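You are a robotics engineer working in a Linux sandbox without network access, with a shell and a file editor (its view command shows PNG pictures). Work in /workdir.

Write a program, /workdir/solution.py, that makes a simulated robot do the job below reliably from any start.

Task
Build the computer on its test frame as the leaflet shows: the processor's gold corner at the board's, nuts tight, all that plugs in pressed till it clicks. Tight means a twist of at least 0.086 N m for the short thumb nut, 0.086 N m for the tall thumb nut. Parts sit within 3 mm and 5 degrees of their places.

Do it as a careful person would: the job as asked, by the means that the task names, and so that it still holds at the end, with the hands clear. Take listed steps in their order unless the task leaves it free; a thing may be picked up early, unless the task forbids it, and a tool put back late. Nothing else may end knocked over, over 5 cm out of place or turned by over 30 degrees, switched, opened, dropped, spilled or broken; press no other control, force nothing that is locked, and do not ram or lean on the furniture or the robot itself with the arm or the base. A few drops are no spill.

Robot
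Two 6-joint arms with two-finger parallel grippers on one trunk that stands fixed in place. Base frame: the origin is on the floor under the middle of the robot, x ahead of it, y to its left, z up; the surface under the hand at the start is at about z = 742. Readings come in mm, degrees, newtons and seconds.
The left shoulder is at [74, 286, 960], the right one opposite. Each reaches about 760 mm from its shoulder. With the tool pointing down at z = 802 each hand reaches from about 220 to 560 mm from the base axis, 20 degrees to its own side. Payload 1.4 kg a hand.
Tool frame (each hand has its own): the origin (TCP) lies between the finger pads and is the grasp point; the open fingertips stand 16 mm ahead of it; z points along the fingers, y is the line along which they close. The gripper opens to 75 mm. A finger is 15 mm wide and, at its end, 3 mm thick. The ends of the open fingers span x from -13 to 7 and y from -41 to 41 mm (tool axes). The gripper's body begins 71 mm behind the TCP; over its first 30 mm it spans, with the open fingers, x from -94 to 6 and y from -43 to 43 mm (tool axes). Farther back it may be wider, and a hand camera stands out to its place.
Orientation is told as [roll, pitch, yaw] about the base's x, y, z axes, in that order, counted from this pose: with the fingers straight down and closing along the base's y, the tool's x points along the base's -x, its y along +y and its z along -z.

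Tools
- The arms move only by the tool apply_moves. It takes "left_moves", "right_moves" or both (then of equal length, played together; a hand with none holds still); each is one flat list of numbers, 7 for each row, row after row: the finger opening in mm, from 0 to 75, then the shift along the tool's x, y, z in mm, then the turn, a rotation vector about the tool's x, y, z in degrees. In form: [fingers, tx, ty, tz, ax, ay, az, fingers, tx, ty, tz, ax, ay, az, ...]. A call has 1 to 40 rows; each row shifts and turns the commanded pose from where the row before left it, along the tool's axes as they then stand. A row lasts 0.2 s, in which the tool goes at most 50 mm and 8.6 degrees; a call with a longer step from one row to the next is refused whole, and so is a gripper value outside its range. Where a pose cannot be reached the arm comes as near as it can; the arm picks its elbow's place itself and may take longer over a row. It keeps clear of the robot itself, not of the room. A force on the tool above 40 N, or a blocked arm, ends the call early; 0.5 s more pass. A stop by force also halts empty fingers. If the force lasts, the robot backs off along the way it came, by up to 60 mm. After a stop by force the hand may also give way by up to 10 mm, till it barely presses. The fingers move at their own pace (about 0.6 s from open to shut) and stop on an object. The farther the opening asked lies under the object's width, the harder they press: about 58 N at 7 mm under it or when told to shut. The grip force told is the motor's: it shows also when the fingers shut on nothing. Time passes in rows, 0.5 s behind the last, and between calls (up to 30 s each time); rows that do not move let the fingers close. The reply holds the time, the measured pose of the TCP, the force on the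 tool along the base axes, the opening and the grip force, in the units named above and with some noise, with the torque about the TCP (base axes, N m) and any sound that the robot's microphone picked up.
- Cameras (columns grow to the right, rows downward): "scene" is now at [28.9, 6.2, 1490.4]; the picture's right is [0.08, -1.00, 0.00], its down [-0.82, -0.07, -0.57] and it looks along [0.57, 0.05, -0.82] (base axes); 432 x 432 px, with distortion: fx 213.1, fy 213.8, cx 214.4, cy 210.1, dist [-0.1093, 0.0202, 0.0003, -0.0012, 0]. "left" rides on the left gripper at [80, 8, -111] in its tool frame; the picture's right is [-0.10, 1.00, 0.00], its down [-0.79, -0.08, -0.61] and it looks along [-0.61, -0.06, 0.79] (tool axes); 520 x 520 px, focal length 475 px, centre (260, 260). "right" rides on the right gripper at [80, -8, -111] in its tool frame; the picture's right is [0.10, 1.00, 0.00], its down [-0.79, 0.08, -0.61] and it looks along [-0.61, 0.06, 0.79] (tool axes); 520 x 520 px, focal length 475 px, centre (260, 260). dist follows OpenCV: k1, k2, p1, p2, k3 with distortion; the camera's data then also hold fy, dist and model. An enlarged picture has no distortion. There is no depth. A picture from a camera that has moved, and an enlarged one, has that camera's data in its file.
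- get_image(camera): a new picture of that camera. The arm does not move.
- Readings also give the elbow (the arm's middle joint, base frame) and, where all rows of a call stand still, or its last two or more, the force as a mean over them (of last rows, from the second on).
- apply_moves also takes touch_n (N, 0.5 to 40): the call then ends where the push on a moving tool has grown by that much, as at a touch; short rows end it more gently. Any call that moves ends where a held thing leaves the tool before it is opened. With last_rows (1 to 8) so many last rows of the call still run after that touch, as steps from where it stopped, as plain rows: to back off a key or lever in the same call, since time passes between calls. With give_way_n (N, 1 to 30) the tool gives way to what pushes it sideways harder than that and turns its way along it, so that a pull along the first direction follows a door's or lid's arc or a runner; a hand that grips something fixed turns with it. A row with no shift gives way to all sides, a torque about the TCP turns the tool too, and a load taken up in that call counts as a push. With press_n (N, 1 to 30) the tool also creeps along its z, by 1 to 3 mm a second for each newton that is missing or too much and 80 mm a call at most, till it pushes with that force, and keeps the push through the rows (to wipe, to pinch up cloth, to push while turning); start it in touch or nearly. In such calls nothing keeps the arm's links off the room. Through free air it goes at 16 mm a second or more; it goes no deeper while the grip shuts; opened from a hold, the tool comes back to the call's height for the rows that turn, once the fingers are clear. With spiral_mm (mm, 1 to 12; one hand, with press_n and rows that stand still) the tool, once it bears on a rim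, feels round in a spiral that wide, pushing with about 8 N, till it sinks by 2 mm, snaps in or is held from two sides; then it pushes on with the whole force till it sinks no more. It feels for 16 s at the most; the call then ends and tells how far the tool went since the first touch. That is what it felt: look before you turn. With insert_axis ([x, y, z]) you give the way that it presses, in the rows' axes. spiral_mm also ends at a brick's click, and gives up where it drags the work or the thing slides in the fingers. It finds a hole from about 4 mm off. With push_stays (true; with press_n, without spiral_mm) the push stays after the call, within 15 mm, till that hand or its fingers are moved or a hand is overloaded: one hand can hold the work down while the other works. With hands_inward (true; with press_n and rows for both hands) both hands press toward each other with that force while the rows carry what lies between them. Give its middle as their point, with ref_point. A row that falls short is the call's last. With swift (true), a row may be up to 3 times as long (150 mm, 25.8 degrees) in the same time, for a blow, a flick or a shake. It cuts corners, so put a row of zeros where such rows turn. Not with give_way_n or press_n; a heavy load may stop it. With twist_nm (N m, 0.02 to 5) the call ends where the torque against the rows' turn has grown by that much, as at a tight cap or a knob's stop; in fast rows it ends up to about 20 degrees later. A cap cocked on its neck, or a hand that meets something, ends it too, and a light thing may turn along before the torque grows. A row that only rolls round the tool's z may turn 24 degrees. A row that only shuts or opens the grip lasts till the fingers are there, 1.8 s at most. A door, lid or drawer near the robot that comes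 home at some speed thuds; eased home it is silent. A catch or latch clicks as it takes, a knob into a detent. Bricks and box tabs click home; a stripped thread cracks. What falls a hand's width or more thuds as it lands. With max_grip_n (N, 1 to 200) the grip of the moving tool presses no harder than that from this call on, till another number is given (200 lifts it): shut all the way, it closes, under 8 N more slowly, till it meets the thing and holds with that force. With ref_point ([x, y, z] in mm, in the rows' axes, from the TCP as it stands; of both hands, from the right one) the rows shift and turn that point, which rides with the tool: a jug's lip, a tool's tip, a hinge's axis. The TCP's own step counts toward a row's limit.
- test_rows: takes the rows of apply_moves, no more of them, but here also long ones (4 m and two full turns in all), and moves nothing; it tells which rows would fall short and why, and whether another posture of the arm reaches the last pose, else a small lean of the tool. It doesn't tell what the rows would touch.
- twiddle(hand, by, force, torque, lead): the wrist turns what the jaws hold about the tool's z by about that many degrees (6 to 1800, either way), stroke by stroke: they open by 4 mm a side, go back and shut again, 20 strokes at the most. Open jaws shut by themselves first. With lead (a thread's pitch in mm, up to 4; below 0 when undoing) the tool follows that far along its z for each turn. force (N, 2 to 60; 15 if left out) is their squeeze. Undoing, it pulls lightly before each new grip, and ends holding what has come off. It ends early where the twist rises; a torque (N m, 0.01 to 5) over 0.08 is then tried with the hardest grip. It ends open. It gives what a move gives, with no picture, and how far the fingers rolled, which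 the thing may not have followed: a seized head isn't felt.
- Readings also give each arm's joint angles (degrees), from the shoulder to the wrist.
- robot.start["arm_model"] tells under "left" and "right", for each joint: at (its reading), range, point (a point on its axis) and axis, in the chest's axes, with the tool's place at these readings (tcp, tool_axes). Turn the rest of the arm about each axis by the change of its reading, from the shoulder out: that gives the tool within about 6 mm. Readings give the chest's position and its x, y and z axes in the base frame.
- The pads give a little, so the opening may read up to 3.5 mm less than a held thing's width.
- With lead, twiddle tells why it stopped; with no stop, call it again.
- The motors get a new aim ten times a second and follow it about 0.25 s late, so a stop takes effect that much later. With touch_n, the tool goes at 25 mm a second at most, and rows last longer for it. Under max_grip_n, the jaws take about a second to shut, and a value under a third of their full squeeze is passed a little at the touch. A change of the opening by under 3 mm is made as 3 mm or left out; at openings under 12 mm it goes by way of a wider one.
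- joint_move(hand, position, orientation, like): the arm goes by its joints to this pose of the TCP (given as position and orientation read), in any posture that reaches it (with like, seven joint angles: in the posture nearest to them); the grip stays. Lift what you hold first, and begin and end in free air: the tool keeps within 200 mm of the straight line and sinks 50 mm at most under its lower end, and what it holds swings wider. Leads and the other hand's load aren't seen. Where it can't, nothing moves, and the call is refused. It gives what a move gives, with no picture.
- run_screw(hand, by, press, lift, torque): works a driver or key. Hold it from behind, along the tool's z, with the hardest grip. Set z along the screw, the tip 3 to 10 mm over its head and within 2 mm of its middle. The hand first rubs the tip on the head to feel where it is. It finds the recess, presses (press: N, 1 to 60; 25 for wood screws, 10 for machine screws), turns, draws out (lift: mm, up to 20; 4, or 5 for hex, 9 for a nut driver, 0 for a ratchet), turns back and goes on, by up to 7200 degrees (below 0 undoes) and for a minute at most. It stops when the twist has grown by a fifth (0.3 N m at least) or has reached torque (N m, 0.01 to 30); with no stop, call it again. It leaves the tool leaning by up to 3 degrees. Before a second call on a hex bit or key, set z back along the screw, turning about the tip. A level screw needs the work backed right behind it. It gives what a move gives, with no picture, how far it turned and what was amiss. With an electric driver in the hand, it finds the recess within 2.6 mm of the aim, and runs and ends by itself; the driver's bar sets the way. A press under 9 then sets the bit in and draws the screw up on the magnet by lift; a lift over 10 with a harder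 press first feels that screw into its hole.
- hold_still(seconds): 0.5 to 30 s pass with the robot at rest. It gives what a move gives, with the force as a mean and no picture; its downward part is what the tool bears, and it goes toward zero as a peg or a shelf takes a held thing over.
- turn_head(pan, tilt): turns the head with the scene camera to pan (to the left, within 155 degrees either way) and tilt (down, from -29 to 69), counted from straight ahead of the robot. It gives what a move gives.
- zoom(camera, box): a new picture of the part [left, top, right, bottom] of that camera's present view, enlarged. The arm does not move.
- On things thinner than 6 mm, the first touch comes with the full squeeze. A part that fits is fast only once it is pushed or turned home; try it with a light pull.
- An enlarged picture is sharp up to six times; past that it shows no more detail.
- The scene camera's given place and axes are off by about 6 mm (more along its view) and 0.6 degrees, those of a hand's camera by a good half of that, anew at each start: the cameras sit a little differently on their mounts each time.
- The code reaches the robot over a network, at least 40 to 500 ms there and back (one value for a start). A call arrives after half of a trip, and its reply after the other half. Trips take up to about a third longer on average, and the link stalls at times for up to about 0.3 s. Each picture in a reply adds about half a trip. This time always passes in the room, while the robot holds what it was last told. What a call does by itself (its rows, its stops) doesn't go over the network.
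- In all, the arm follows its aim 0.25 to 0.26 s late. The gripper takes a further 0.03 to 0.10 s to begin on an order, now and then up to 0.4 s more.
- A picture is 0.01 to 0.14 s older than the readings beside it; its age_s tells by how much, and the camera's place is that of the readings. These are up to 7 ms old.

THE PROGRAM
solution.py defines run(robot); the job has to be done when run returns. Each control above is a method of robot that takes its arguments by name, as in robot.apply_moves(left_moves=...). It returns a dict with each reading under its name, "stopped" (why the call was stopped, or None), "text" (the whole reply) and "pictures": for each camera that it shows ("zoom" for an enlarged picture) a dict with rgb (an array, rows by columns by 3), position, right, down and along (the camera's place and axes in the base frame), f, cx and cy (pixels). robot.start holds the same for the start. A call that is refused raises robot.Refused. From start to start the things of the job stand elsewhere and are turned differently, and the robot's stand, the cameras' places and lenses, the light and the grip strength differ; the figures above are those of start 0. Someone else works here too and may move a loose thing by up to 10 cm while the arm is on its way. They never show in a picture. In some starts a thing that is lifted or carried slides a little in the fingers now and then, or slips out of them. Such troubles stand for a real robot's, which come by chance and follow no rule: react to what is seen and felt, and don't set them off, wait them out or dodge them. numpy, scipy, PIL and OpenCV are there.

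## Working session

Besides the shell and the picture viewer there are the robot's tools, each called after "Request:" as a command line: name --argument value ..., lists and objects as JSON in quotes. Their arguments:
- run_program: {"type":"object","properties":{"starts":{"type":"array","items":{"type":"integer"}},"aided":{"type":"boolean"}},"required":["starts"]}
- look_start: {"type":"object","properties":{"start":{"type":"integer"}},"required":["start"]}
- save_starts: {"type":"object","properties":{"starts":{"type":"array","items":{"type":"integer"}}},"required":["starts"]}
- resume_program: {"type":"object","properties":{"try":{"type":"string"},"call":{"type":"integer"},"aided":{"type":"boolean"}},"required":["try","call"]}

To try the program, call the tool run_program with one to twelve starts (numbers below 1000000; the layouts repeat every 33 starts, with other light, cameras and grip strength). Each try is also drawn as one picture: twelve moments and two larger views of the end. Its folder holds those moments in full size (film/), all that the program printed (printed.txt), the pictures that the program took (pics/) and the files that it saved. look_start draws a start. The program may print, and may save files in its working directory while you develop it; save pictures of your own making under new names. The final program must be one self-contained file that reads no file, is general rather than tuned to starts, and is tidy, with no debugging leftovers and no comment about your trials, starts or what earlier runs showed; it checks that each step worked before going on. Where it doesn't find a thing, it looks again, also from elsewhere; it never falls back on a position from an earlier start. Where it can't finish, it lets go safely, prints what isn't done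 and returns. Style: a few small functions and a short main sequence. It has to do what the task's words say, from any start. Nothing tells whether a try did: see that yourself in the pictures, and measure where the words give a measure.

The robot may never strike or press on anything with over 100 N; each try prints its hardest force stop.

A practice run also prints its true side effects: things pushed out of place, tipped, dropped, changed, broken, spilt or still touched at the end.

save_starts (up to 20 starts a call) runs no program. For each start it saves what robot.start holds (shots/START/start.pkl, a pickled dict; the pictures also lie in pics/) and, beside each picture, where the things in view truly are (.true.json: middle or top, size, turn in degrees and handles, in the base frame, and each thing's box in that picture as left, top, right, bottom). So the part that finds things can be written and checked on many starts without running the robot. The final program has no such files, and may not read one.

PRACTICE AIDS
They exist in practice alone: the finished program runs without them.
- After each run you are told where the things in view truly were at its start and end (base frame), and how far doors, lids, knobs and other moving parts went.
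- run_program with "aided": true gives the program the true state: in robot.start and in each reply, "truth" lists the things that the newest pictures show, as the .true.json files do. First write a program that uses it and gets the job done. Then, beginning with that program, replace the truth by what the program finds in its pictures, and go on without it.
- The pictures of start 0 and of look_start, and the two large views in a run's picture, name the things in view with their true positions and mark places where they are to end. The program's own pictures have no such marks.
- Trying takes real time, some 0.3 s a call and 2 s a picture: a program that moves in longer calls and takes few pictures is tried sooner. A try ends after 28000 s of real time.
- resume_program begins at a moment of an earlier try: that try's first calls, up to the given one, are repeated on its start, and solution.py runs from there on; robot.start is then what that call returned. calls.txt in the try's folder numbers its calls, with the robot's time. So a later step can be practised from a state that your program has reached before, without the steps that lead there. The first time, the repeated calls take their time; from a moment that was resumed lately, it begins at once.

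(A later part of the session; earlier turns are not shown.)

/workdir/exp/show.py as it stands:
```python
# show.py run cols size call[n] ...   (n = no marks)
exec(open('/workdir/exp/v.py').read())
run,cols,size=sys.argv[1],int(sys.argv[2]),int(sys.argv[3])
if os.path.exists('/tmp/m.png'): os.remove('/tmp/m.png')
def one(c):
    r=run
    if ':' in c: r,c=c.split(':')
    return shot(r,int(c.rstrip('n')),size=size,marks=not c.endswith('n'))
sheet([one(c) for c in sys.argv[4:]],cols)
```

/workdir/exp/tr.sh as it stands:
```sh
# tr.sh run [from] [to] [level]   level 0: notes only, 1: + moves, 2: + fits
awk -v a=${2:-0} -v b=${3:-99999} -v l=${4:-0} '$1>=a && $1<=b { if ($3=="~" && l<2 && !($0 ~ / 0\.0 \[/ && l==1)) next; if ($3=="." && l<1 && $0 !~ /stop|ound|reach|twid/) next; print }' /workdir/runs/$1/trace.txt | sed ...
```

```bash
cd /workdir; W=170 bash exp/tr.sh 022_start3 0 60 2
```

```text
1 t1  turn_
3 t7  l n24 p[149.3 521.1 1000.9] F[0.8 1.2 0.2] g75.1
4 t11  r n16 p[149.6 -519.3 1000.3] F[0.3 -0.9 0.2] g75.1
16 t11 ~ 0 left tray 0.55 [0 -0.3 0.4 -0.4 -0.2 -0.1] 0.4s
16 t11 ~ 0 right tray 0.45 [-1.1 0.5 1.5 -0.2 0 -0] 0.7s
16 t11 ~ 0 frame 0.51 [0.4 0 -0.5 0 0 0] 0.5s
16 t11 STATE s
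17 t47  l n37 p[313.5 -93.6 812.5] F[-2.1 2.9 0.5] g75.1
18 t47 ~ 18 frame 0.45 [-3.4 5.1 15 0.9 -2.1 -0.9] 0.2s
18 t47 ~ 18 right tray 0.41 [-0.5 0.5 0 0.1 0.1 0.2] 0.4s
18 t47 ~ 18 left 0.7 [-4 2.2 3.3 0 -0.2 -0.1] 0.1s
20 t53  l n26 p[357.4 -118.5 821.6] F[-1.5 1.8 -0.6] g75.1
21 t53 ~ 21 left 0.63 [0 0 0 0 0 0] 0.0s
22 t53 ~ 22 cooler fan 0.5 [0.3 0.3 0.3 1.4 -1.1 -0.2] 0.1s
23 t66  l n40 p[220.8 522.8 992.8] F[4.6 3.6 2.6] g75.1
24 t68  l n7 p[148.2 521.1 1001.2] F[0.9 1.7 1.6] g75.1
25 t73  r n22 p[339.7 -120.9 798.3] F[0.9 -0.1 0.4] g71.1
26 t73 ~ 26 frame 0.66 [-0.1 8.4 7.2 2.3 -1.5 -0.7] 0.1s
26 t73 ~ 26 right 0.36 [-0.1 -0.7 3.3 -0.2 0.1 0.1] 0.2s
27 t73 ~ 27 cooler fan 0.0 [0 0 0 0 0 0] 0.3s
27 t73 TROUBLE the cooler fan is not as it was
28 t74  l n1 p[147.8 521 1001.1] F[1.2 1.8 0.5] g75.1
29 t75  r n1 p[340.2 -130.1 799.5] F[1.3 0 -0.1] g71.1
30 t76  r n3 p[342.3 -129.3 843.2] F[3.2 2 -2.2] g71.1
31 t81  r n22 p[149.6 -521.8 1001] F[0.4 0.1 -0.5] g71.1
43 t81 ~ 0 left tray 0.56 [-0.1 0 0.2 0 0 -0] 0.1s
43 t81 ~ 0 right tray 0.46 [0 0 0.1 0 0 -0] 0.1s
43 t81 ~ 0 frame 0.5 [0.1 -0.1 -0.2 0 0 0] 0.1s
44 t93  l n37 p[310.6 -100.5 812.6] F[-1.1 2.2 0.4] g75.1
45 t93 ~ 45 frame 0.44 [0.1 -0.5 0.8 -0.2 0 -0] 0.1s
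45 t93 ~ 45 right tray 0.42 [0.1 -0.3 -0.3 0 0.1 -0] 0.4s
45 t93 ~ 45 left 0.71 [0 0 0 0 0 0] 0.0s
47 t100  l n28 p[352.3 -117.7 825.7] F[-1 2.8 -0.4] g75.1
48 t100 ~ 48 left 0.61 [0 0 0 0 0 0] 0.0s
49 t100 ~ 49 cooler fan 0.48 [0.2 0.2 0.2 1 -0.4 -0.2] 0.1s
50 t112  l n40 p[231.2 518.2 990] F[2.9 2.5 1.2] g75.1
51 t114  l n8 p[147 519.6 1001.3] F[0.5 1.7 1.1] g75.1
52 t119  r n22 p[338.2 -118.1 804] F[-0.4 -1 0.8] g71.1
53 t119 ~ 53 frame 0.55 [0.1 -0.8 -0.5 0 -0.4 -0.2] 0.1s
53 t119 ~ 53 right 0.35 [0 0 0 0 0.1 0] 0.1s
54 t119 ~ 54 cooler fan 0.0 [0 0 0 0 0 0] 0.3s
54 t119 TROUBLE the cooler fan is not as it was
55 t120  l n1 p[146.9 519.4 1001.2] F[1 1 0.8] g75.1
56 t121  r n1 p[338.5 -118.1 805.9] F[0 -0.7 1] g71.1
57 t122  r n3 p[340.8 -116.5 844.4] F[-0.4 -0.9 -1.3] g71.1
58 t128  r n22 p[147 -518.9 999.3] F[0.2 -0.3 -1.6] g71.1
```

```bash
cd /workdir; W=170 bash exp/tr.sh 022_start11 0 58 2
```

```text
1 t1  turn_
3 t5  l n14 p[148.8 520.5 1000.7] F[1.9 0.4 -0.8] g75.0
4 t8  r n11 p[151.2 -518.8 1000.2] F[0.5 -0.4 -0.5] g75.0
16 t8 ~ 0 left tray 0.57 [1.6 0.8 -2.4 0 0 0] 0.6s
16 t8 ~ 0 right tray 0.47 [0.2 -0.2 -0.5 0 0 -0.1] 0.8s
16 t8 ~ 0 frame 0.5 [0.4 0.1 -0.7 0 0 -0.1] 0.5s
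16 t8 STATE s
17 t43  l n24 p[323 30.3 809.4] F[-1.4 0.7 0.4] g75.0
18 t43 ~ 18 left 0.72 [-0.8 0.8 1.2 0.2 0.2 -0] 0.1s
20 t50  l n28 p[337.8 61.6 806.8] F[-0.3 0.3 -0.8] g75.0
21 t50 ~ 21 left 0.71 [0 0 0 0 0 0.1] 0.0s
22 t50 twin 215 -0.67
22 t50 ~ 22 beeper 0.58 [0.2 0.7 0.5 0.8 0.5 0.2] 0.1s
23 t59  l n12 p[333.8 12.8 805.9] F[-2.3 2.9 0.8] g22.7
24 t59 ~ 24 left 0.49 [0 0.1 0 -0.1 -0.1 0.1] 0.1s
25 t59 ~ 25 beeper 0.43 [-5.6 -2.3 -1.7 -1 -1.5 0] 0.1s
25 t59 twin 161 -0.76
26 t61  l n2 p[332.4 14.1 781.8] F[-3.2 3.4 2] g22.7
27 t61 ~ 27 beeper 0.4 [-1.2 0.9 -0.2 -0.8 -1 -0.1] 0.1s
28 t62  l n1 p[330.3 12.7 780.7] F[2.3 -3.3 -0.4] g22.7
29 t63  l n1 p[332.5 13.9 768.8] F[-1.3 -0.2 1.1] g22.7
30 t63 ~ 30 beeper 0.42 [-0.2 0.8 0.1 -0.2 -0.3 -0] 0.1s
30 t63 grasp off [1.3 0.2 0 0.4 0.1 0.1]
31 t65  l n1 p[332.5 13.3 768.5] F[-0.9 0.5 1.3] g10.9
32 t66  l n4 p[332.2 14.1 813] F[4.4 -4.1 -3.6] g10.9
33 t73  l n31 p[368.6 348.8 793.1] F[-0.2 -0.5 0] g10.9
34 t73 ~ 34 left tray 0.33 [-7.7 -15.5 0.8 0.7 0.4 -4] 0.4s
35 t73 ~ 35 beeper 0.53 [0.7 0.1 0.1 0.1 -0.4 -0] 0.1s
36 t75  l n2 p[366.8 347.8 770.9] F[-2.4 -0.3 0.6] g10.9
37 t77  l n4 p[367.9 348.2 764.7] F[1.6 0.3 2.3] g10.9
38 t78  l n4 p[367.9 348.6 765] F[2.6 0.6 0.9] g10.9
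39 t80  l n1 p[367.1 348.5 764.5] F[0.7 0 0.8] g22.7
40 t81  l n4 p[367.8 349 814.5] F[0.2 -1.3 -2.2] g22.7
40 t81 handles [-134 48 0] [((8.5), array([-108.6, -72.3, 20.8]), 25), ((14.1), array([78.1, -52.1, 28.1]), 10)]
41 t90  l n25 p[486.4 64.3 815.1] F[-3.1 1.7 -0.1] g22.7
42 t90 ~ 42 frame 0.0 [0 0 0 0 0 0] 0.3s
42 t90 ~ 42 right tray 0.0 [0 0 0 0 0 -0] 0.4s
42 t90 ~ 42 left 0.55 [0 0 0 0 0 -0] 0.1s
43 t92  l n2 p[488.2 66.1 790.5] F[1.8 -1.5 1.2] g22.7
44 t92 ~ 44 frame 0.0 [0 0 0 0 0 0] 0.3s
44 t92 ~ 44 right tray 0.0 [0 0 0 0 0 -0] 0.4s
44 t92 ~ 44 left 0.55 [0 0 0 0 0 -0] 0.1s
45 t94  l n2 p[488.8 64.4 774.7] F[2.3 -1 5.4] g22.6
46 t95  l n1 p[488.4 64.1 774.5] F[-0.6 0.6 5.4] g22.6
47 t96  l n1 p[489.1 65.5 774.6] F[2.8 -0.5 4.4] g22.6
48 t102  r n29 p[504.1 -124.2 822.4] F[-3.4 -1 0.2] g27.5
49 t102 ~ 49 frame 0.5 [12.9 6.8 15.4 0.3 -4.3 -2.4] 0.2s
49 t102 ~ 49 right tray 0.45 [0.4 0.5 -0.5 0.1 0 0] 0.0s
49 t102 ~ 49 right 0.6 [1.8 -2.7 3.5 -0.5 0 -0.2] 0.1s
50 t104  r n2 p[501.2 -123.6 795.6] F[7 2.7 0] g27.5
51 t104 ~ 51 frame 0.46 [0.1 1.1 0.8 0 -0.1 -0.1] 0.1s
51 t104 ~ 51 right tray 0.66 [0 0.2 -0.1 0 0 -0] 0.0s
51 t104 ~ 51 right 0.65 [0 0 0 0 0 -0] 0.0s
52 t106  r n2 p[501.4 -121.9 778.3] F[-2.6 -1.8 2.3] g27.5
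53 t107  l n1 p[494.4 64.4 774.2] F[0.4 -0.2 3.5] g0.0
54 t108  r n1 p[501.9 -122.5 776.8] F[-3.5 -1.5 1.9] g13.9
54 t108 TROUBLE the fingers missed the frame
55 t109  l n1 p[488.8 64.8 774.3] F[0 0.5 4.6] g14.9
56 t110  r n1 p[501.9 -122.4 777.1] F[-0.6 0.5 0.3] g25.9
57 t112  l n3 p[491.5 66.3 808.6] F[2.5 -1.2 -2.9] g15.0
58 t113  r n3 p[502 -121.7 815.2] F[1.4 0 -1.4] g25.9
```

```bash
cd /workdir; tail -1 runs/022_start5/trace.txt; tail -1 runs/022_start1/trace.txt; W=170 bash exp/tr.sh 022_start5 367 508 0; python exp/pk.py 022_start5 3 2>&1 | tail -20
```

```text
1777 t3894 STEP 20 end
1523 t3064 STEP 20 end
367 t894 STEP 3 processor
367 t894 STATE 3
367 t894 way [('left', (37), array([0., 0., 17]), 0)] 2.96 [369.3 -34.2 767.1]
372 t912 twin 384 -0.42
372 t912 twin 361 -0.36
372 t912 twin 381 -0.38
377 t919 grasp off [0.8 0.5 -1.2 0.2 0 0.2]
381 t928 watcher 3.61 [7 -284.6 95.6]
385 t936 off [-0.8 3.4 23.6 0.8 0.2 0]
385 t936 twin 510 -0.33
385 t936 twin 492 -0.24
385 t936 twin 479 -0.21
388 t941 off [-1 -0.6 6.7 -0.3 0.2 0.2]
389 t945 pecked [-0.3 1 1.7 0 0.1 -0] [0 0]
391 t945 off [-0.3 -0.1 2.1 -0.4 0.2 0.1]
392 t950 pecked [0.1 -1 2.2 -0.2 0.2 0] [0.5 0.1]
394 t950 off [-0.7 -0.7 2.1 0 0.4 0.3]
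395 t954 pecked [-0.9 0.8 2.5 -0.3 0.1 0.2] [0.6 0.7]
397 t954 off [-0.4 -0.7 2.2 -0.6 0.1 0.3]
400 t958 off [-0.8 -0.5 5.8 -0.4 0.4 0.2]
401 t962 pecked [0.5 1.7 3.2 0.1 0.1 -0.1] [0.9 0.7]
403 t962 off [0.2 2.3 3.1 0.5 0.3 0.1]
404 t967 pecked [2 1.2 2.5 -0.1 -0.5 0] [1.1 -0.3]
406 t967 off [2.4 0.8 2.9 0.4 -0.3 0.1]
407 t971 pecked [-0.9 -1.3 3.6 -0.3 -0.3 0.2] [-1.1 -0.8]
409 t971 off [-0.8 -2.6 3.3 -0.7 -0.2 0.3]
409 t971 TROUBLE the processor did not go into its seat
412 t978 way [('left', (37.3), array([-0.1, 0.9, 17.1]), 2)] 2.01 [369.5 -34 767]
415 t988 watcher 3.6 [7 -284.6 95.6]
419 t996 off [-2.8 2 23.7 0.6 0.4 0.4]
419 t996 twin 509 -0.31
419 t996 twin 497 -0.22
419 t996 twin 481 -0.2
422 t1001 off [0.6 -1.5 6.7 -0.4 0 0.1]
423 t1005 pecked [-1.5 0.6 2.1 0.2 0.3 0.1] [0 0]
425 t1005 off [-1 -0.4 2 -0.2 0.2 0.1]
426 t1010 pecked [0 -0.6 2 0 0.4 -0.3] [0.5 0.5]
428 t1010 off [-0.6 0.1 2.2 0.3 0.4 -0.1]
429 t1014 pecked [0.3 -1.4 2.5 0 -0.1 -0.1] [0.7 0.1]
431 t1014 off [-0.7 -0.6 2.4 0 -0.1 0.1]
434 t1018 off [-0.7 -1.1 6.1 -0.1 0.2 -0]
436 t1023 pecked [1.3 1.1 2.9 0 0.2 -0.3] [1.5 0.6]
438 t1023 off [0.6 0.5 2.1 -0.2 0.2 -0.1]
439 t1028 pecked [1.1 0.7 2.4 -0.1 0.3 -0] [0.6 0.5]
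441 t1028 off [0.6 0.5 2.3 -0.2 0.2 0.2]
442 t1032 pecked [0.4 -0.3 2.3 0 0.5 -0.3] [0.6 -0.4]
444 t1032 off [-0.5 0.3 2.3 0.2 0.4 0]
444 t1032 TROUBLE the processor did not go into its seat
447 t1039 way [('left', (37.3), array([0 , 0.8, 17.1]), 0)] 7.59 [333 191 748.3]
475 t1096 twin 590 -0.32
475 t1096 twin 552 -0.33
475 t1096 twin 577 -0.29
475 t1096 way [('left', (37), array([0 , 0 , 18.8]), 1)] 6.32 [368.9 -34.3 767]
478 t1104 twin 380 -0.29
478 t1104 twin 357 -0.26
478 t1104 twin 375 -0.2
482 t1110 grasp off [-0.5 0 -1 0 0.3 0.2]
486 t1120 watcher 4.03 [7 -284.6 95.6]
490 t1128 off [-4.8 3.3 20.8 -0.3 1.5 0.1]
490 t1128 twin 509 -0.34
490 t1128 twin 503 -0.26
490 t1128 twin 488 -0.21
493 t1133 off [-2.1 -0.7 5.2 -0.5 0.2 0.3]
494 t1138 pecked [0.3 3.1 1.7 0.6 0.1 0.2] [0 0]
496 t1138 off [1.5 2.6 2.1 0.7 0.2 -0]
497 t1143 pecked [-1.6 -2.4 2.5 -0.6 0.1 0] [-1.2 -1.7]
499 t1143 off [-1.3 -4.3 2.8 -0.7 0.2 0.1]
500 t1147 pecked [-0.7 0.4 0.4 -0.2 0.3 0] [0 0.7]
502 t1147 off [-0.6 0.2 0.9 -0.4 0.4 0.2]
507 t1154 seated [-0.4 0.3 0.8 -0.5 -0.6 -0]
507 t1154 twin 659 -0.36
507 t1154 twin 632 -0.35
507 t1154 twin 656 -0.29
507 t1154 STEP 4 beeper
507 t1154 STATE 4
Traceback (most recent call last):
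  File "/workdir/exp/pk.py", line 12, in <module>
    step=int(w[3]); kind,onb,seat=STEPS[step]
                                  ~~~~~^^^^^^
IndexError: list index out of range
```

```bash
cd /workdir; cat src/20_models.py src/57_room.py; sed -n 1,60p src/40_kin.py
```

```text
# ---------------------------------------------------------------- the things (x to the right, y to the back, as on the leaflet)

GREEN, RED, WHITE, BLACK, BLUE = (45, 105, 60), (175, 40, 35), (225, 222, 212), (42, 42, 44), (40, 75, 160)
STEEL, BRASS, ORANGE, YELLOW = (165, 170, 175), (175, 140, 50), (215, 115, 40), (230, 205, 45)
GREY, MAT, SHADE, MIRROR = (185, 185, 187), (85, 140, 185), (9, 9, 9), (60, 95, 70)
DARK, COPPER, ZINC, TEAL, NAVY = (62, 64, 70), (205, 135, 60), (150, 152, 155), (65, 130, 135), (45, 60, 120)

HOLES = (-75.1, 75.3), (75.2, 75.3), (-63.1, -77), (45.1, -77)
SOCKET = shift(12, -11.7)
BOARD_SHAPE = (box(0, 0, 170, 170, -1.7, 0, GREEN) + sum((rod(x, y, 4.9, -1, .05, BLACK) for x, y in HOLES), [])
         + block(-42, 58, 60.4, 84.4, 0, 32.3, MIRROR) + block(-42, 58, 60.4, 84.4, 32.3, 32.8, STEEL)
         + slot(-46.1, -11.8, 8.3, 140, 0, 6, 1.7, RED) + slot(72.2, -11.8, 8.3, 140, 0, 6, 1.7, RED)
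         + slot(-78.2, -7.8, 8.3, 90, 0, 7.9, 1.7, WHITE) + slot(-22, 40.3, 28.3, 7.8, 0, 6.9, 1.6, BLUE)
         + slot(-18, -73.9, 26.1, 9.1, 0, 6.9, 1.6, BLACK)
         + rod(46.1, 42.3, 10.2, 0, 1.8, WHITE) + rod(46.1, 42.3, 2.7, 1.8, 7, BRASS)
         + plate([(-20.2, -28.4), (-20.2, -44), (-4.6, -44)], 0, .1, YELLOW)
         + sum((rod(-33.1, y, 5.9, 0, 6.4, MIRROR) + rod(-33.1, y, 5.9, 6.4, 6.7, GREY) for y in (-19.8, -10.8, -1.8, 7.2)), [])
         + placed(SOCKET, box(0, 0, 44.7, 44.7, 0, 2.7, BLACK))
         + sum((placed(SOCKET @ turn(0, 0, a), box(0, 20.8, 44.7, 3.1, 2.7, 5.3, WHITE)
                       + box(20.8, 15.1, 3.1, 8.3, 2.7, 5.3, WHITE) + box(-20.8, 15.1, 3.1, 8.3, 2.7, 5.3, WHITE)
                       + rod(0, 45, 8, 0, 6.5, MIRROR) + rod(0, 45, 8, 6.5, 6.8, STEEL) + rod(0, 45, 4, 6.8, 16.5, GREY))
                for a in (0, 180)), []))

BOARD_SEAT = shift(-38.6, 4.7, 15.6)
FRAME = (box(0, 0, 307, 219.7, -3, 0, (150, 150, 158))
         + placed(BOARD_SEAT, sum((rod(x, y, 8.4, -15.6, -1.7, BRASS) + pin(x, y, 3.9, -1.7, top, BRASS)
                                   for (x, y), top in zip(HOLES, (7.3, 3, 3, 7.3))), []))
         + sum((rod(x, 100.1, 10.6, 0, 12.4, BRASS) + pin(x, 100.1, 5.9, 12.4, 19.5, BRASS) for x in (-144, 144)), [])
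         + slot(78.1, -37.1, 14.1, 77.3, 0, 25.3, 1.8, ORANGE) + slot(78.1, 47.1, 14.1, 77.3, 0, 25.3, 1.8, ORANGE)
         + slot(128.1, 5.1, 47.6, 157.6, 0, 14.3, 3.2, (20, 20, 20)) + slot(102.1, -97.3, 22.7, 14.7, 0, 12, 4, BLUE)
         + rod(68, -97.3, 15.7, 0, 8.3, BLACK) + rod(68, -97.3, 10.8, 8.3, 9.7, GREY))


def tray(x0, x1, y0, y1):
    return block(x0, x1, y0, y1, -3, 0, GREY) + block(x0 + 1, x1 - 1, y0 + 1, y1 - 1, -6, -3, BLACK)


LEFT_TRAY = (tray(-100, 100, -260, 90) + box(-55, 0, 10, 140, 0, 14, ZINC) + box(55, 0, 10, 140, 0, 14, ZINC)
             + rod(55, -172, 3, 0, 4.6, ZINC, sides=8) + box(55, -230, 24, 24, 0, 8, ZINC)
             + sum((rod(x, -125, 3.6, 0, 10.6, ZINC, sides=8) + rod(x, -230, 3.6, 0, 4.7, ZINC, sides=8) for x in (-75, -25)), [])
             + slot(55, -122, 19, 11.5, 0, 11, 2, ZINC) + slot(-10, -178, 29, 8, 0, 10.6, 2, ZINC)
             + slot(-70, -178, 27, 10.2, 0, 7, 2, ZINC))
RIGHT_TRAY = (tray(-20, 190, -175, 195) + slot(90, 0, 21.5, 137, 0, 24, 2, ZINC)
              + sum((slot(x, 0, 12.8, 139.8, 0, 18, 2, ZINC) + slot(x * 45 / 42, 145, 13.9, 77, 0, 20, 2, ZINC) for x in (0, 42)), []))

# The mat in the base's axes, from its front left corner, and the room to keep out of beside and behind it.
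TABLE_TOP, MAT_WIDTH, MAT_DEPTH = 742, 821, 448
TABLE = (block(0, 600, -MAT_WIDTH, 0, -20, 0, MAT) + block(0, 600, 0, 400, -20, 0, (140, 140, 150))
         + block(62, 400, 20, 400, 0, 33, ORANGE) + block(MAT_DEPTH + 39, 650, -MAT_WIDTH, 400, 0, 200, WHITE)
         + sum((block(MAT_DEPTH + d, 600, -415, 30, 0, 1.7 * d + 25, WHITE) for d in (0, 15, 30, 45)), []))

CHEST = block(0, 168, -420, 420, 795, 852, DARK) + rod(60, 300, 110, 852, 1000, DARK) + rod(60, -300, 110, 852, 1000, DARK)
TIP = 16.3
_LEVELS = [[(x, y, z) for x in xs for y in ys] for z, xs, ys in (
    (13.7, (-6, 6), (0, 2.9)), (-11.7, (-27.3, 5.6), (.6, 7.6)), (-51, (-65.5, 6.4), (3.4, 23.3)), (-70, (-84, 9), (3.4, 23.3)))]
FINGER = [Solid(a + b, SHADE) for a, b in zip(_LEVELS, _LEVELS[1:])]
FINGERS = FINGER, placed(np.diag([1., -1, 1, 1]), FINGER)
PALM = block(-94, 11, -60, 60, -100, -70, SHADE)
WRIST = rod(-44, 0, 70, -200, -100, SHADE, sides=8) + block(0, 96, -22, 22, -128, -97, SHADE)
MOUNT = {'left': shift(80.05, 8.1, -111.3) @ turn(-28.48, -31.42, 91.8),
         'right': shift(80.35, -8.15, -111.75) @ turn(-30.56, -27.75, 81.11)}


def gripper(pose, gap):
    return [(FINGERS[0], pose @ shift(y=gap / 2)), (FINGERS[1], pose @ shift(y=-gap / 2)), (PALM, pose)]


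# ---------------------------------------------------------------- room to move

FINGER_DOTS = [dots(FINGER[:1] + block(-7, 7, 0, 3, 12, TIP, SHADE), 4), dots(FINGER[1:2], 10), dots(FINGER[2:], 20)]
PALM_DOTS, BODY_DOTS = dots(PALM, 12), dots(PALM + WRIST, 22)


def opening_for(width):
    return float(np.clip(width + 11, 15, 75))


def hand_dots(gap):
    """Points on the gripper in three groups, from the fingertips back."""
    tips, middle, roots = (np.r_[p + gap / 2 * Y, p * [1, -1, 1] - gap / 2 * Y] for p in FINGER_DOTS)
    return tips, middle, np.r_[roots, BODY_DOTS]


def apart(first, second):
    """For pairs of tool poses, each given with its arm's shoulder, about how near the middles of the two arms come."""
    spines = []
    for shoulder, poses in (first, second):
        points = [poses[..., :3, 3] - 44 * poses[..., :3, 0] - back * poses[..., :3, 2] for back in (100, 135, 170, 240)]
        elbow = .6 * shoulder + .4 * points[2] + 190 * Z
        spines.append(np.stack(points + [points[3] + part * (elbow - points[3]) for part in (.25, .5, .75, 1)], -2))
    return norm(spines[0][..., None, :] - spines[1][..., None, :, :], axis=-1).min((-1, -2))


class Heights:
    """The height of everything on the table, as a map; whatever clears it can also be lifted straight up."""

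    CORNER, CELL, SHAPE = np.array([0, -800]), 1.25, (680, 1280)

    def __init__(self, bodies):
        self.maps = {0: np.full(self.SHAPE, TABLE_TOP - 30, np.float32)}
        for points in sorted((apply(pose, s.points) for solids, pose in bodies for s in solids), key=lambda p: p[:, 2].max()):
            corners = cv2.convexHull(np.int32((points[:, :2] - self.CORNER)[:, ::-1] / self.CELL * 16))
            cv2.fillConvexPoly(self.maps[0], corners, float(points[:, 2].max()), shift=4)

    def at(self, points, margin=0):
        """The greatest height within the margin of each point; with a margin below 0, the least."""
        if margin not in self.maps:
            disc = cv2.getStructuringElement(cv2.MORPH_ELLIPSE, (2 * round(abs(margin) / self.CELL) + 1,) * 2)
            self.maps[margin] = (cv2.dilate if margin > 0 else cv2.erode)(self.maps[0], disc)
        cells = np.clip((points[..., :2] - self.CORNER) / self.CELL + .5, 0, np.array(self.SHAPE) - 1).astype(int)
        return self.maps[margin][cells[..., 0], cells[..., 1]]

    def headroom(self, poses, points, margin):
        """For each pose, how far the points, taken that much wider, are above everything."""
        moved = np.float32(points) @ np.float32(poses[:, :3, :3]).transpose(0, 2, 1) + np.float32(poses[:, None, :3, 3])
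        return (moved[..., 2] - self.at(moved, margin)).min(1)

    def sight(self, points, eyes):
        """Points on the lines of sight from some points to each of many eyes, and the share of the lines that is blocked."""
        lines = points[:, None] + unit(eyes - points.mean(0))[:, None, None] * np.arange(12, 200, 4)[:, None]
        return lines, (self.at(lines, 2) > lines[..., 2]).any(2).mean(1)

    def squeeze(self, poses, gap):
        """For each pose, a cost for how little room the gripper has there; infinite where it would touch."""
        cost = np.zeros(len(poses))
        for points, margins, least in zip(hand_dots(gap), ((1.3, 4), (4, 9), (9, 18)), (.4, 2, 4)):
            free = np.flatnonzero(np.isfinite(cost))
            room = self.headroom(poses[free], points, margins[0])
            cost[free] += np.where(room < least, np.inf, least / np.maximum(room, least))
            free = free[room >= least]
            cost[free] += .7 * (self.headroom(poses[free], points, margins[1]) < 0)
        return cost


# ---------------------------------------------------------------- the arms' geometry

SIDE = {'left': 1, 'right': -1}
RANGES = np.array([[-148, 173], [-88, 118], [25, 172], [-88, 88], [2, 178], [-118, 118]])
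STIFFNESS = np.array([80, 80, 80, 12, 10, 10])  # N m per radian
DRAG = np.array([.13, .38, .14, .08, .27, .15])  # degrees by which friction holds each joint back


def joints_for(side, poses):
    """The six joint angles that put the tool at a pose (or at each of many); the arm is stretched out where it is too far."""
    s, x, y, z = SIDE[side], poses[..., :3, 0], poses[..., :3, 1], poses[..., :3, 2]
    wrist = poses[..., :3, 3] - 166.4 * z - 44 * x - [60, 300 * s, 960]
    heading = np.arctan2(wrist[..., 1], wrist[..., 0])
    ahead = unit(wrist * [1, 1, 0])
    pitch = np.arctan2((z * ahead).sum(-1), z[..., 2]) % (2 * np.pi)
    r, h = (wrist * ahead).sum(-1) - 20 - 73.8 * np.sin(pitch), wrist[..., 2] - 73.8 * np.cos(pitch)
    bend = np.arccos(np.clip((r * r + h * h - 264 ** 2 - 252.2 ** 2) / (2 * 264 * 252.2), -1, np.cos(np.radians(12))))
    shoulder = np.arctan2(r, h) - np.arctan2(252.2 * np.sin(bend), 264 + 252.2 * np.cos(bend))
    elbow = bend + np.radians(13.76)
    k = np.cos(pitch)[..., None] * ahead - np.sin(pitch)[..., None] * Z
    sway = np.arcsin(np.clip(np.cross(ahead, z)[..., 2], -1, 1))
    return np.degrees(np.stack([-s * heading, shoulder, elbow, pitch - shoulder - elbow, np.pi / 2 + s * sway,
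                                s * np.arctan2((k * y).sum(-1), (k * x).sum(-1))], -1))


def strain(joints):
    """A cost that grows as the joints near the ends of their ranges; infinite where they leave no room for corrections."""
    room = np.minimum(joints - RANGES[:, 0], RANGES[:, 1] - joints)
    return np.where(room.min(-1) < 4, np.inf, (6 / np.maximum(room, 4) ** 2 * [4, 4, 30, 4, 4, 4]).sum(-1))


def chain(side, joints):
    """The tool's pose at these joint angles (or at each set of many), and each joint's place and axis."""
    s, angles = SIDE[side], np.moveaxis(np.radians(joints - np.array([0, 0, 0, 0, 90, 0])), -1, 0)[..., None, None]
    pose, places, axes = shift(60, 300 * s, 960) + 0 * angles[0], [], []
    for offset, axis, angle in zip((0 * X, 20 * X, 264 * Z, 245 * Z - 60 * X, 73.8 * Z, 0 * X), (-s * Z, Y, Y, Y, -s * X, -s * Z), angles):
        (x, y, z), pose = axis, pose @ shift(*offset)
        places.append(pose[..., :3, 3])
        axes.append(pose[..., :3, :3] @ axis)
        skew = np.array([[0, -z, y, 0], [z, 0, -x, 0], [-y, x, 0, 0], [0, 0, 0, 0]])
        pose = pose @ (np.eye(4) + np.sin(angle) * skew + (1 - np.cos(angle)) * (skew @ skew))
    return pose @ shift(44, 0, 166.4), np.stack(places, -2), np.stack(axes, -2)


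def jacobian(side, joints):
    """Shift (mm) and turn (degrees) of the tool per degree of each joint."""
    pose, places, axes = chain(side, joints)
    return np.c_[np.radians(np.cross(axes, pose[:3, 3] - places)), axes].T


def lead(side, joints, force, point):
    """By how many degrees the commanded joints have to lead the joints for the hand to push with a force at a point."""
    _, places, axes = chain(side, joints)
    return np.degrees(np.cross(axes, point - places) @ force / 1000 / STIFFNESS)
```

```bash
cd /workdir; for r in 021_start0 021_start4 021_start7 021_start9 022_start1; do echo == $r; awk '/STEP 3 /{f=1} /STEP 4 /{f=0} f' runs/$r/trace.txt | grep -E " off| seated|way|TROUB" | sed -e "s/\[ */[/g; s/  */ /g" | cut -c1-130; done
```

```text
== 021_start0
428 t1021 way [('left', np.int64(37), array([0. , 0. , 18.8]), 0)] 2.69 [415.9 56.5 766.3]
435 t1028 grasp off [0.1 0. -0.7 0.1 0.2 0.1]
443 t1046 off [1.1 -2.3 19.4 -0. -0.1 0.4]
446 t1050 off [0. -0.5 7.5 -0.1 0.3 -0.1]
449 t1053 off [-0.4 -0.1 1.1 1.1 0.3 -0. ]
454 t1058 seated [0.7 -1.5 0.7 -0.5 0.6 -0.3]
== 021_start4
368 t891 way [('left', np.int64(37), array([0. , 0. , 18.8]), 0)] 2.55 [429.3 47.7 766.4]
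375 t898 grasp off [0.1 -0.8 -0.4 -0.1 -0.1 0.2]
383 t914 off [1.4 1.1 21.4 0.8 0.1 0.5]
386 t917 off [2.4 -0.7 8.3 -0.3 -0.5 -0.4]
390 t920 off [0.3 -0.7 0.8 -0.5 -0. -0.1]
395 t925 seated [0.4 -0.6 0.8 -0.3 -0.6 -0.1]
== 021_start7
440 t1036 way [('left', np.int64(37), array([0. , 0. , 18.8]), 0)] 2.55 [371.9 47.6 766. ]
449 t1045 grasp off [-0.1 -1.1 -0.5 -0.2 0.2 0.2]
451 t1047 TROUBLE stopped in row 2 (left hand): the held thing left the tool; the commanded pose is now the measured one
504 t1212 TROUBLE the processor is not in sight
566 t1433 TROUBLE the processor is not in sight
628 t1654 TROUBLE the processor is not in sight
== 021_start9
329 t659 way [('left', np.int64(37), array([0. , 0. , 18.8]), 0)] 2.57 [410.3 57.7 766.7]
336 t666 grasp off [0.3 0.3 0.7 0.2 -0.3 0.3]
337 t667 TROUBLE the fingers missed the processor
396 t839 TROUBLE the processor is not in sight
454 t1032 TROUBLE the processor is not in sight
515 t1248 TROUBLE the processor is not in sight
== 022_start1
310 t700 way [('left', np.int64(37), array([0., 0., 17.]), 0)] 3.14 [357.7 23.4 767. ]
319 t722 grasp off [-0.4 0.3 -1. 0.1 0.3 0.3]
327 t734 off [-0.3 -0.9 20.2 1. 0.3 -0.1]
330 t738 off [-2.3 1. 7.4 0.5 0.2 -0.1]
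335 t744 off [-0.5 -0. 0.8 -0. 0. -0.4]
340 t751 seated [-0.4 -0.3 0.8 -1.2 -0.9 -0.2]
```

```bash
cd /workdir; W=170 bash exp/tr.sh 022_start5 507 643 0; python exp/show.py 022_start5 4 260 543 544 545 546 577 578 579 580 >/dev/null
```

```text
507 t1154 seated [-0.4 0.3 0.8 -0.5 -0.6 -0]
507 t1154 twin 659 -0.36
507 t1154 twin 632 -0.35
507 t1154 twin 656 -0.29
507 t1154 STEP 4 beeper
507 t1154 STATE 4
514 t1181 twin 129 -0.47
514 t1181 way [('right', (12), array([14.3, 0 , 1]), 1), ('left', (12), array([-5.6, 0 , 25.3]), 111)] 7.83 [423.3 -68.4 766.1]
517 t1189 twin 134 -0.57
522 t1196 grasp off [0 -0.7 0 -0.2 0 -0]
536 t1224 pass off [0.4 0.1 -1.2 0.1 0.1 -0]
542 t1241 watcher 3.55 [-21.7 -288.9 79.3]
546 t1249 off [-0.6 3.3 24.8 0.1 0 0.4]
546 t1249 twin 217 0.85
546 t1249 TROUBLE the beeper is the wrong way round
549 t1258 way [('left', (11.9), array([7.6, 0.1, -11.3]), 20)] 10.68 [365 127 764.3]
564 t1300 twin 448 0.66
564 t1300 way [('right', (12), array([-4.1, -1.1, 21.6]), 21)] 2.34 [423.1 -68.3 766.1]
568 t1322 twin 207 -0.84
572 t1328 grasp off [-0.9 0.2 -0.6 0.1 -0.1 0.1]
576 t1338 watcher 3.96 [32.9 287.6 82.2]
580 t1347 off [-2.2 1.9 27.1 0.3 0.2 0.1]
580 t1347 twin 166 0.66
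580 t1347 TROUBLE the beeper is the wrong way round
583 t1356 way [('right', (11.9), array([3.6, -1 , -6.2]), 21)] 10.01 [365 127 764.4]
611 t1422 twin 453 -0.54
611 t1422 way [('left', (12), array([-0.8, 0.8, 22.3]), 6)] 2.82 [423.1 -68.4 766]
614 t1430 twin 244 -0.77
620 t1439 grasp off [-0.7 0.7 -1.6 0 0.1 0]
624 t1447 watcher 4.75 [-208.3 -301.9 100.7]
628 t1455 off [-2.3 3.5 27.9 -0.8 0 0.4]
628 t1455 twin 231 0.24
631 t1460 off [-4 1.1 7.3 -0.5 0.2 0.2]
633 t1466 pecked [2.9 -0.6 4.7 0.1 -0.6 -0.1] [0 0]
635 t1466 off [2.3 1.1 6 0.2 -0.7 -0.1]
636 t1470 pecked [0.6 -0.7 1.6 0.4 -0.2 -0.1] [-1.6 -0.8]
638 t1470 off [-0.1 0 1.3 0.6 0 0.1]
639 t1475 pressed 6 [-0.5 -1.2 -0.3] [8.3 -10.1 6]
640 t1477 pressed 11 [-1.5 -0.9 -3.1] [-2 1.9 10.3]
643 t1483 STEP 5 wireless card
643 t1483 STATE 5
643 t1483 way [('left', (3.3), array([0 , 2.5, 34.1]), 10)] 1.16 [421.1 -0.4 765.2]
```

View /tmp/m.png

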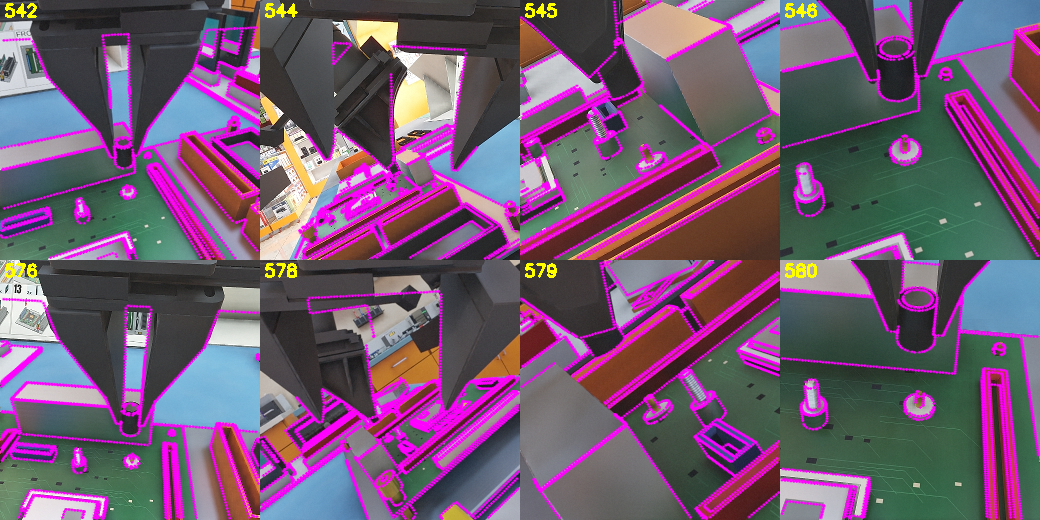

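```bash
cd /workdir; cat exp/show.py; ls runs/022_start5/pics | sed -n 1,12p; cat exp/v.py | head -60
```

```text
# show.py run cols size call[n] ...   (n = no marks)
exec(open('/workdir/exp/v.py').read())
run,cols,size=sys.argv[1],int(sys.argv[2]),int(sys.argv[3])
if os.path.exists('/tmp/m.png'): os.remove('/tmp/m.png')
def one(c):
    r=run
    if ':' in c: r,c=c.split(':')
    return shot(r,int(c.rstrip('n')),size=size,marks=not c.endswith('n'))
sheet([one(c) for c in sys.argv[4:]],cols)
000_left.json
000_left.png
000_right.json
000_right.png
000_scene.json
000_scene.png
002_scene.json
002_scene.png
006_zoom.json
006_zoom.png
007_zoom.json
007_zoom.png
# offline helpers on top of the src files
import sys,pickle,glob,time,json,os
sys.path.insert(0,'/workdir/exp')
for _f in sorted(glob.glob('/workdir/src/[1-8]*.py')): exec(compile(open(_f).read(),_f,'exec'))
np.set_printoptions(precision=2,suppress=True,linewidth=200)
def load(run): return pickle.load(open(f'/workdir/runs/{run}/log.pkl','rb'))
def start(s): return pickle.load(open(f'/workdir/shots/{s}/start.pkl','rb'))
def pose_rpy(p,o):
    M=shift(*p); M[:3,:3]=Rotation.from_euler('xyz',o,degrees=True).as_matrix()@np.diag([-1.,1,-1]); return M
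def logviews(run):
    out=[]
    for i,e in enumerate(load(run)):
        if e['name'] in('get_image','zoom') and e['args']['camera']!='scene':
            v=View(list(e['r']['pictures'].values())[0]); v.side=e['args']['camera']; s=e['state']; v.raw=list(e['r']['pictures'].values())[0]['rgb']
            v.gap=s[v.side+'_finger_gap']; v.q=np.array(s[v.side+'_joint angles'])[[0,1,3,4,5,6]]; v.i=i; v.zoomed=e['name']=='zoom'; v.run=run
            v.key=(run,out[-1].key[1] if v.zoomed else i); out.append(v)
    return out
def synth(v,scene,step=1):
    u=np.stack(np.meshgrid(np.arange(0,v.size[0],step),np.arange(0,v.size[1],step)),-1).astype(float)
    return cast(v,scene,u.reshape(-1,2))[2].reshape(u.shape[0],-1,3).clip(0,255).astype(np.uint8)
def draw(v,bodies,others=(),k=2,flip=True,crop=None,gamma=.75,spacing=4,size=None):
    im=getattr(v,'raw',v.rgb); im=(255*(np.float32(im)/255)**gamma).astype(np.uint8)[...,::-1]
    p=v.project(outline(v,bodies,others,spacing)[0])[0] if bodies else np.zeros((0,2))
    x0,y0,w=0,0,int(v.size[0])
    if crop is not None:
        c,w=crop; x0,y0=[int(np.clip(a-w/2,0,n-w)) for a,n in zip(c,v.size)]
    if size: k=size/w
    im=np.ascontiguousarray(im[y0:y0+w,x0:x0+w]); im=cv2.resize(im,(int(round(im.shape[1]*k)),int(round(im.shape[0]*k))),interpolation=cv2.INTER_CUBIC)
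    for q in (p-[x0,y0]+.5)*k-.5: cv2.circle(im,tuple(int(a*16) for a in q),12,(255,0,255),-1,cv2.LINE_AA,4)
    return np.ascontiguousarray(im[::-1,::-1]) if flip else im
def sheet(ims,cols,path='/tmp/m.png'):
    ims=list(ims)
    while len(ims)%cols: ims.append(ims[0]*0)
    cv2.imwrite(path,np.vstack([np.hstack(ims[i:i+cols]) for i in range(0,len(ims),cols)]))
class Light:
    def __init__(s,points,colour): s.points=np.array(points,float); s.colour=colour
    def moved(s,pose): return Light(apply(pose,s.points),s.colour)
def light(build,*a):
    global Solid
    keep,Solid=Solid,Light
    try: return build(*a)
    finally: Solid=keep
def adjust(build,P,sig,views,bodies_of,group_of,group_pose,group_sig,reaches=(6,4,3,3),others_of=lambda v:[],spacing=5):
    """build(P)->dict name->solids; bodies_of(v)->[(name,pose)] in the group frame; v.pose = group_pose[g] @ v.base"""
    names=[k for k in P if sig(k)>0]; P0=dict(P); P=dict(P); G=sorted(set(map(group_of,views))); n=len(names); tot={g:np.zeros(6) for g in G}
    for reach in reaches:
        M=build(P); pts={k:np.concatenate([s.points for s in m]) for k,m in M.items()}
        D={k:np.zeros(p.shape+(n,)) for k,p in pts.items()}; E={}
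        for j,nm in enumerate(names):
            for k,m in light(build,{**P,nm:P[nm]+.01}).items(): D[k][...,j]=(np.concatenate([s.points for s in m])-pts[k])/.01
        for k,m in M.items(): E[k]=np.concatenate([s.edges+o for s,o in zip(m,np.cumsum([0]+[len(s.points) for s in m]))])
        data=[]
        for v in views:
            g=group_of(v); v.pose=group_pose[g]@v.base; bl=bodies_of(v)
            for bi,(k,pose) in enumerate(bl):
                p,nr,col,kn=outline(v,[(M[k],pose)],[(M[a],b) for j,(a,b) in enumerate(bl) if j!=bi]+others_of(v),spacing)
                if len(p)<3: continue
                l=apply(inv(pose),p); A,B=pts[k][E[k][:,0]],pts[k][E[k][:,1]]; d=B-A
                t=(((l[:,None]-A)*d).sum(2)/(d*d).sum(1)).clip(0,1); e=norm(A+t[...,None]*d-l[:,None],axis=2).argmin(1); t=t[np.arange(len(e)),e][:,None,None]
                dp=(1-t)*D[k][E[k][e,0]]+t*D[k][E[k][e,1]]
```

```bash
cd /workdir; python exp/show.py 022_start5 6 170 546n 580n 628n 022_start1:383n 514n 517n 564n 568n 611n 614n 547n 627n >/dev/null; awk '/STEP 4 /{f=1} /STEP 5 /{f=0} f' runs/022_start1/trace.txt | grep -E "twin|way" | cut -c1-100; sed -n 60,110p exp/v.py | grep -n "def " 
```

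```text
347 t770   twin 133 -0.64
347 t770 way [('left', np.int64(12), array([14.1,  0. , -1.5]), 10), ('right', np.int64(12), array([
350 t780   twin 95 -0.62
381 t837   twin 164 0.27
21:def rectify(views,M,xr,yr,s,grid=20,z=0):
34:def plot(series,w=900,h=170,title=''):
39:def seen(run): return pickle.load(open(f'/workdir/runs/{run}/seen.pkl','rb'))
41:def viewat(run,call):
46:def shot(run,call,names=None,size=520,crop=None,marks=True):
```

View /tmp/m.png

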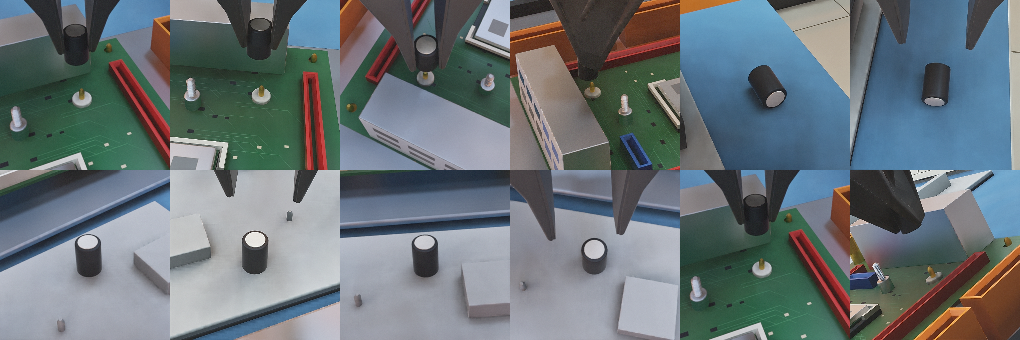

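```bash
cd /workdir; W=150 bash exp/tr.sh 022_start5 217 236 2; echo ......; W=150 bash exp/tr.sh 022_start5 795 836 1; grep -n "53 N\|stopped in" runs/022_start5/trace.txt | grep -v "torque grew" | cut -c1-260 | head
```

```text
217 t529  l n3 p[456.2 50.2 834.6] F[-9.1 5.6 -1.5] g29.8
217 t529 STEP 2 short thumb nut
217 t529 STATE 2
218 t535  l n22 p[326.6 210.1 818] F[1 0.1 -0.5] g74.7
219 t535 ~ 219 left tray 0.44 [-0.7 0.5 -1 0.1 0.1 0.1] 0.1s
221 t543  l n24 p[357.3 193 807.2] F[-3 1.8 0.3] g74.7
222 t543 ~ 222 left tray 0.48 [-2.9 0.4 2.5 0.2 -0.3 -0.2] 0.1s
223 t543 ~ 223 short thumb nut 0.56 [-0.5 0 -0.5 -2.6 1.1 -0.1] 0.1s
223 t543 way [('left', (10), array([11.9, 0 , -2.7]), 13), ('right', (16), array([2.8, 0 , 31.1]), 82)] 7.67 [304.4 -67 764.5]
224 t554  l n24 p[317.3 209.1 807.3] F[1.9 -1.4 -1.3] g21.1
225 t554 ~ 225 frame 0.35 [-0.4 1.2 -0.5 0 0.2 0] 0.2s
225 t554 ~ 225 main board 0.39 [0 0 0.1 0 0.1 0] 0.1s
225 t554 ~ 225 left tray 0.5 [1.5 -0.6 -0.5 0 0.1 0.1] 0.3s
226 t554 ~ 226 short thumb nut 0.39 [2.5 -0.9 0.5 0.1 -0.3 0.2] 0.1s
227 t558  l n2 p[318.3 208.4 778.6] F[-3.2 0.7 2.8] g21.1
228 t558 ~ 228 short thumb nut 0.37 [-0.2 0.4 0 0.2 -0.2 0] 0.2s
229 t560  l n1 p[321.4 209.1 780.9] F[5.4 -2.2 -1.7] g21.1
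230 t561  l n1 p[319.6 208.3 767.3] F[-0.3 1.3 3.9] g21.1
231 t561 ~ 231 short thumb nut 0.32 [-0.4 -0.5 -0.1 0 0 -0] 0.1s
232 t564  l n4 p[320.3 210.5 766.1] F[-6.1 0.7 4.5] g21.1
232 t564 grasp off [0.1 1.8 -1.1 -0.4 0.2 0.2]
233 t565  l n1 p[320.4 209.1 766.3] F[-0.1 -0.9 2.8] g13.6
233 t565 TROUBLE the fingers missed the short thumb nut
234 t567  l n1 p[320.2 207.6 766.5] F[0.6 -0.1 2.8] g25.4
235 t568  r n1 p[149.1 -518.2 1005.5] F[0.4 -0.2 -0.2] g25.8
236 t570  l n3 p[321.3 208.2 806.7] F[-0.2 0.4 -3.5] g25.6
......
795 t1803 seated [0.3 0.9 1.5 -0.2 -0.2 -0.1]
795 t1803 STEP 10 tall thumb nut
795 t1803 STATE 10
796 t1813  r n29 p[156.7 -524.7 998.2] F[-0.5 0.8 -0.5] g69.4
797 t1820  l n29 p[446.2 247.9 815.5] F[-0.2 -0.2 1.7] g74.7
800 t1828  l n29 p[454 274.4 810.5] F[2.9 -0.3 -1.8] g74.7
801 t1828 ~ 801 right tray 0.0 [0 0 0 0 0 0] 0.2s
802 t1828 way [('left', (10), array([14.3, 0 , 11]), 5), ('right', (16), array([-2.1, -0.6, 49.1]), 95)] 4.92 [414 -33.9 773.2]
803 t1842  l n29 p[459.1 259.5 804.5] F[-3.3 -1 1] g21.3
806 t1845  l n2 p[461.8 256.8 779.2] F[-11.2 0 1] g21.3
808 t1848  l n2 p[461.7 255.7 769.1] F[-2.9 1 2] g21.3
810 t1850  l n1 p[461.7 254.9 769.2] F[-3.7 0.8 2] g21.3
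811 t1852  l n1 p[461.8 254.5 769.6] F[2.6 0.1 0.4] g21.3
812 t1853  l n1 p[461.7 254.2 769.1] F[7.7 1.5 3.5] g21.1
813 t1855  l n4 p[461.6 254.6 768.7] F[-2.1 1.1 4.1] g21.1
813 t1855 grasp off [1.2 0.4 1.5 0 -0.2 -0]
814 t1856  l n1 p[461.7 254.3 768.4] F[-2.7 1.5 3.3] g8.6
815 t1858  l n4 p[459.9 252.3 809] F[2 0.1 -1.7] g8.2
816 t1863  l n16 p[369.3 47.9 917.3] F[0.8 -0.6 -2.1] g8.2
817 t1863 ~ 817 tall thumb nut 0.0 [0 0 0 0 0 0] 0.2s
818 t1872  r n37 p[343.3 -67.6 1009.7] F[2.3 0 0.8] g27.4
819 t1874  r n5 p[353.8 -19.4 968.4] F[-0.1 -1.1 1.7] g27.4
820 t1874 ~ 820 tall thumb nut 0.0 [0 0 0 0 0 0] 0.2s
821 t1874 ~ 821 tall thumb nut 0.0 [0 0 0 0 0 0] 0.1s
822 t1878  r n2 p[356.2 -4.5 952.5] F[-5 -6.2 -1.1] g27.4
823 t1878 ~ 823 tall thumb nut 0.0 [0 0 0 0 0 -0] 0.2s
824 t1878 ~ 824 tall thumb nut 0.0 [0 0 0 0 0 0] 0.1s
825 t1881  r n2 p[359.7 12 938.5] F[-2.6 -2.6 -1.3] g27.4
826 t1881 ~ 826 tall thumb nut 0.0 [0 0 0 0 0 -0] 0.1s
827 t1881 ~ 827 tall thumb nut 0.0 [0 0 0 0 0 0] 0.1s
828 t1884  r n1 p[361.4 12.1 940.3] F[2.9 1.4 0.4] g27.4
829 t1886  r n1 p[360.3 11.7 937.8] F[0.3 0.2 1.6] g27.4
829 t1886 pass off [0.3 0.3 -0.6 0 -0.1 0]
830 t1887  r n1 p[360.5 14.4 940.5] F[-0.4 -0.5 0.4] g0.0 stopped in row 1 (right hand): the held thing left the tool; the commanded pose is now the m
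831 t1889  r n1 p[360.7 14.7 940.8] F[1.3 1.6 0.7] g15.0
832 t1891  r n7 p[343.3 -56.8 1009.9] F[-0.4 1.5 -2.9] g15.0
833 t1900  r n38 p[151 -521.8 998.4] F[0.4 0.9 1.4] g15.0
833 t1900 TROUBLE stopped in row 1 (right hand): the held thing left the tool; the commanded pose is now the measured one
834 t1901  r n1 p[151.1 -521.9 998.4] F[0.1 0 -0.5] g15.0
834 t1901 way [('left', (9.2), array([17 , 2.9, 10.2]), 54), ('right', (16.0), array([-4.1, -1.1, 48.6]), 56)] 4.52 [414 -34 773.2]
835 t1905  l n9 p[377.6 42 909.2] F[0.2 0.2 0.7] g8.2
1264:830 t1887    . apply r n1 p[360.5  14.4 940.5] F[-0.4 -0.5  0.4] g0.0 right joints allow a turn about the tool's z of: [170.0, -70.0] stopped in row 1 (right hand): the held thing left the tool; the commanded pose is now the measured one
1268:833 t1900 TROUBLE stopped in row 1 (right hand): the held thing left the tool; the commanded pose is now the measured one
2000:1269 t2894    . apply r n4 p[ 377.8 -190.1  830.4] F[ 0.8  0.1 -0.6] g40.3 right joints allow a turn about the tool's z of: [100.0, -140.0] stops so far: 1, the hardest at 53 N stopped in row 4 (right hand): the force on the tool passed its limit at 53 N 
2002:1270 t2896    . apply r n4 p[ 377.6 -190.   830.1] F[-0.3 -1.6  2.1] g40.3 right joints allow a turn about the tool's z of: [100.0, -140.0] stops so far: 1, the hardest at 53 N
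2008:1273 t2901    . apply r n7 p[ 377.9 -189.8  830.9] F[ 0.   0.5 -3. ] g40.3 right joints allow a turn about the tool's z of: [100.0, -140.0] stops so far: 1, the hardest at 53 N
2015:1276 t2906    . apply r n4 p[ 378.2 -189.7  829.8] F[ 1.7 -0.2  6.6] g40.3 right joints allow a turn about the tool's z of: [100.0, -140.0] stops so far: 1, the hardest at 53 N
2017:1277 t2907    . apply r n4 p[ 377.9 -190.5  829.3] F[-2.  -0.3  9.3] g40.3 right joints allow a turn about the tool's z of: [100.0, -140.0] stops so far: 1, the hardest at 53 N
2019:1278 t2909    . apply r n4 p[ 377.6 -190.3  829. ] F[ 2.7 -0.6 14.6] g40.3 right joints allow a turn about the tool's z of: [100.0, -140.0] stops so far: 1, the hardest at 53 N
2021:1279 t2911    . apply r n4 p[ 377.5 -190.6  828.4] F[-2.1 -1.3 20. ] g40.3 right joints allow a turn about the tool's z of: [100.0, -140.0] stops so far: 1, the hardest at 53 N
2023:1280 t2913    . apply r n4 p[ 377.3 -190.9  828. ] F[-0.6 -0.8 23.1] g40.3 right joints allow a turn about the tool's z of: [100.0, -140.0] stops so far: 1, the hardest at 53 N
```

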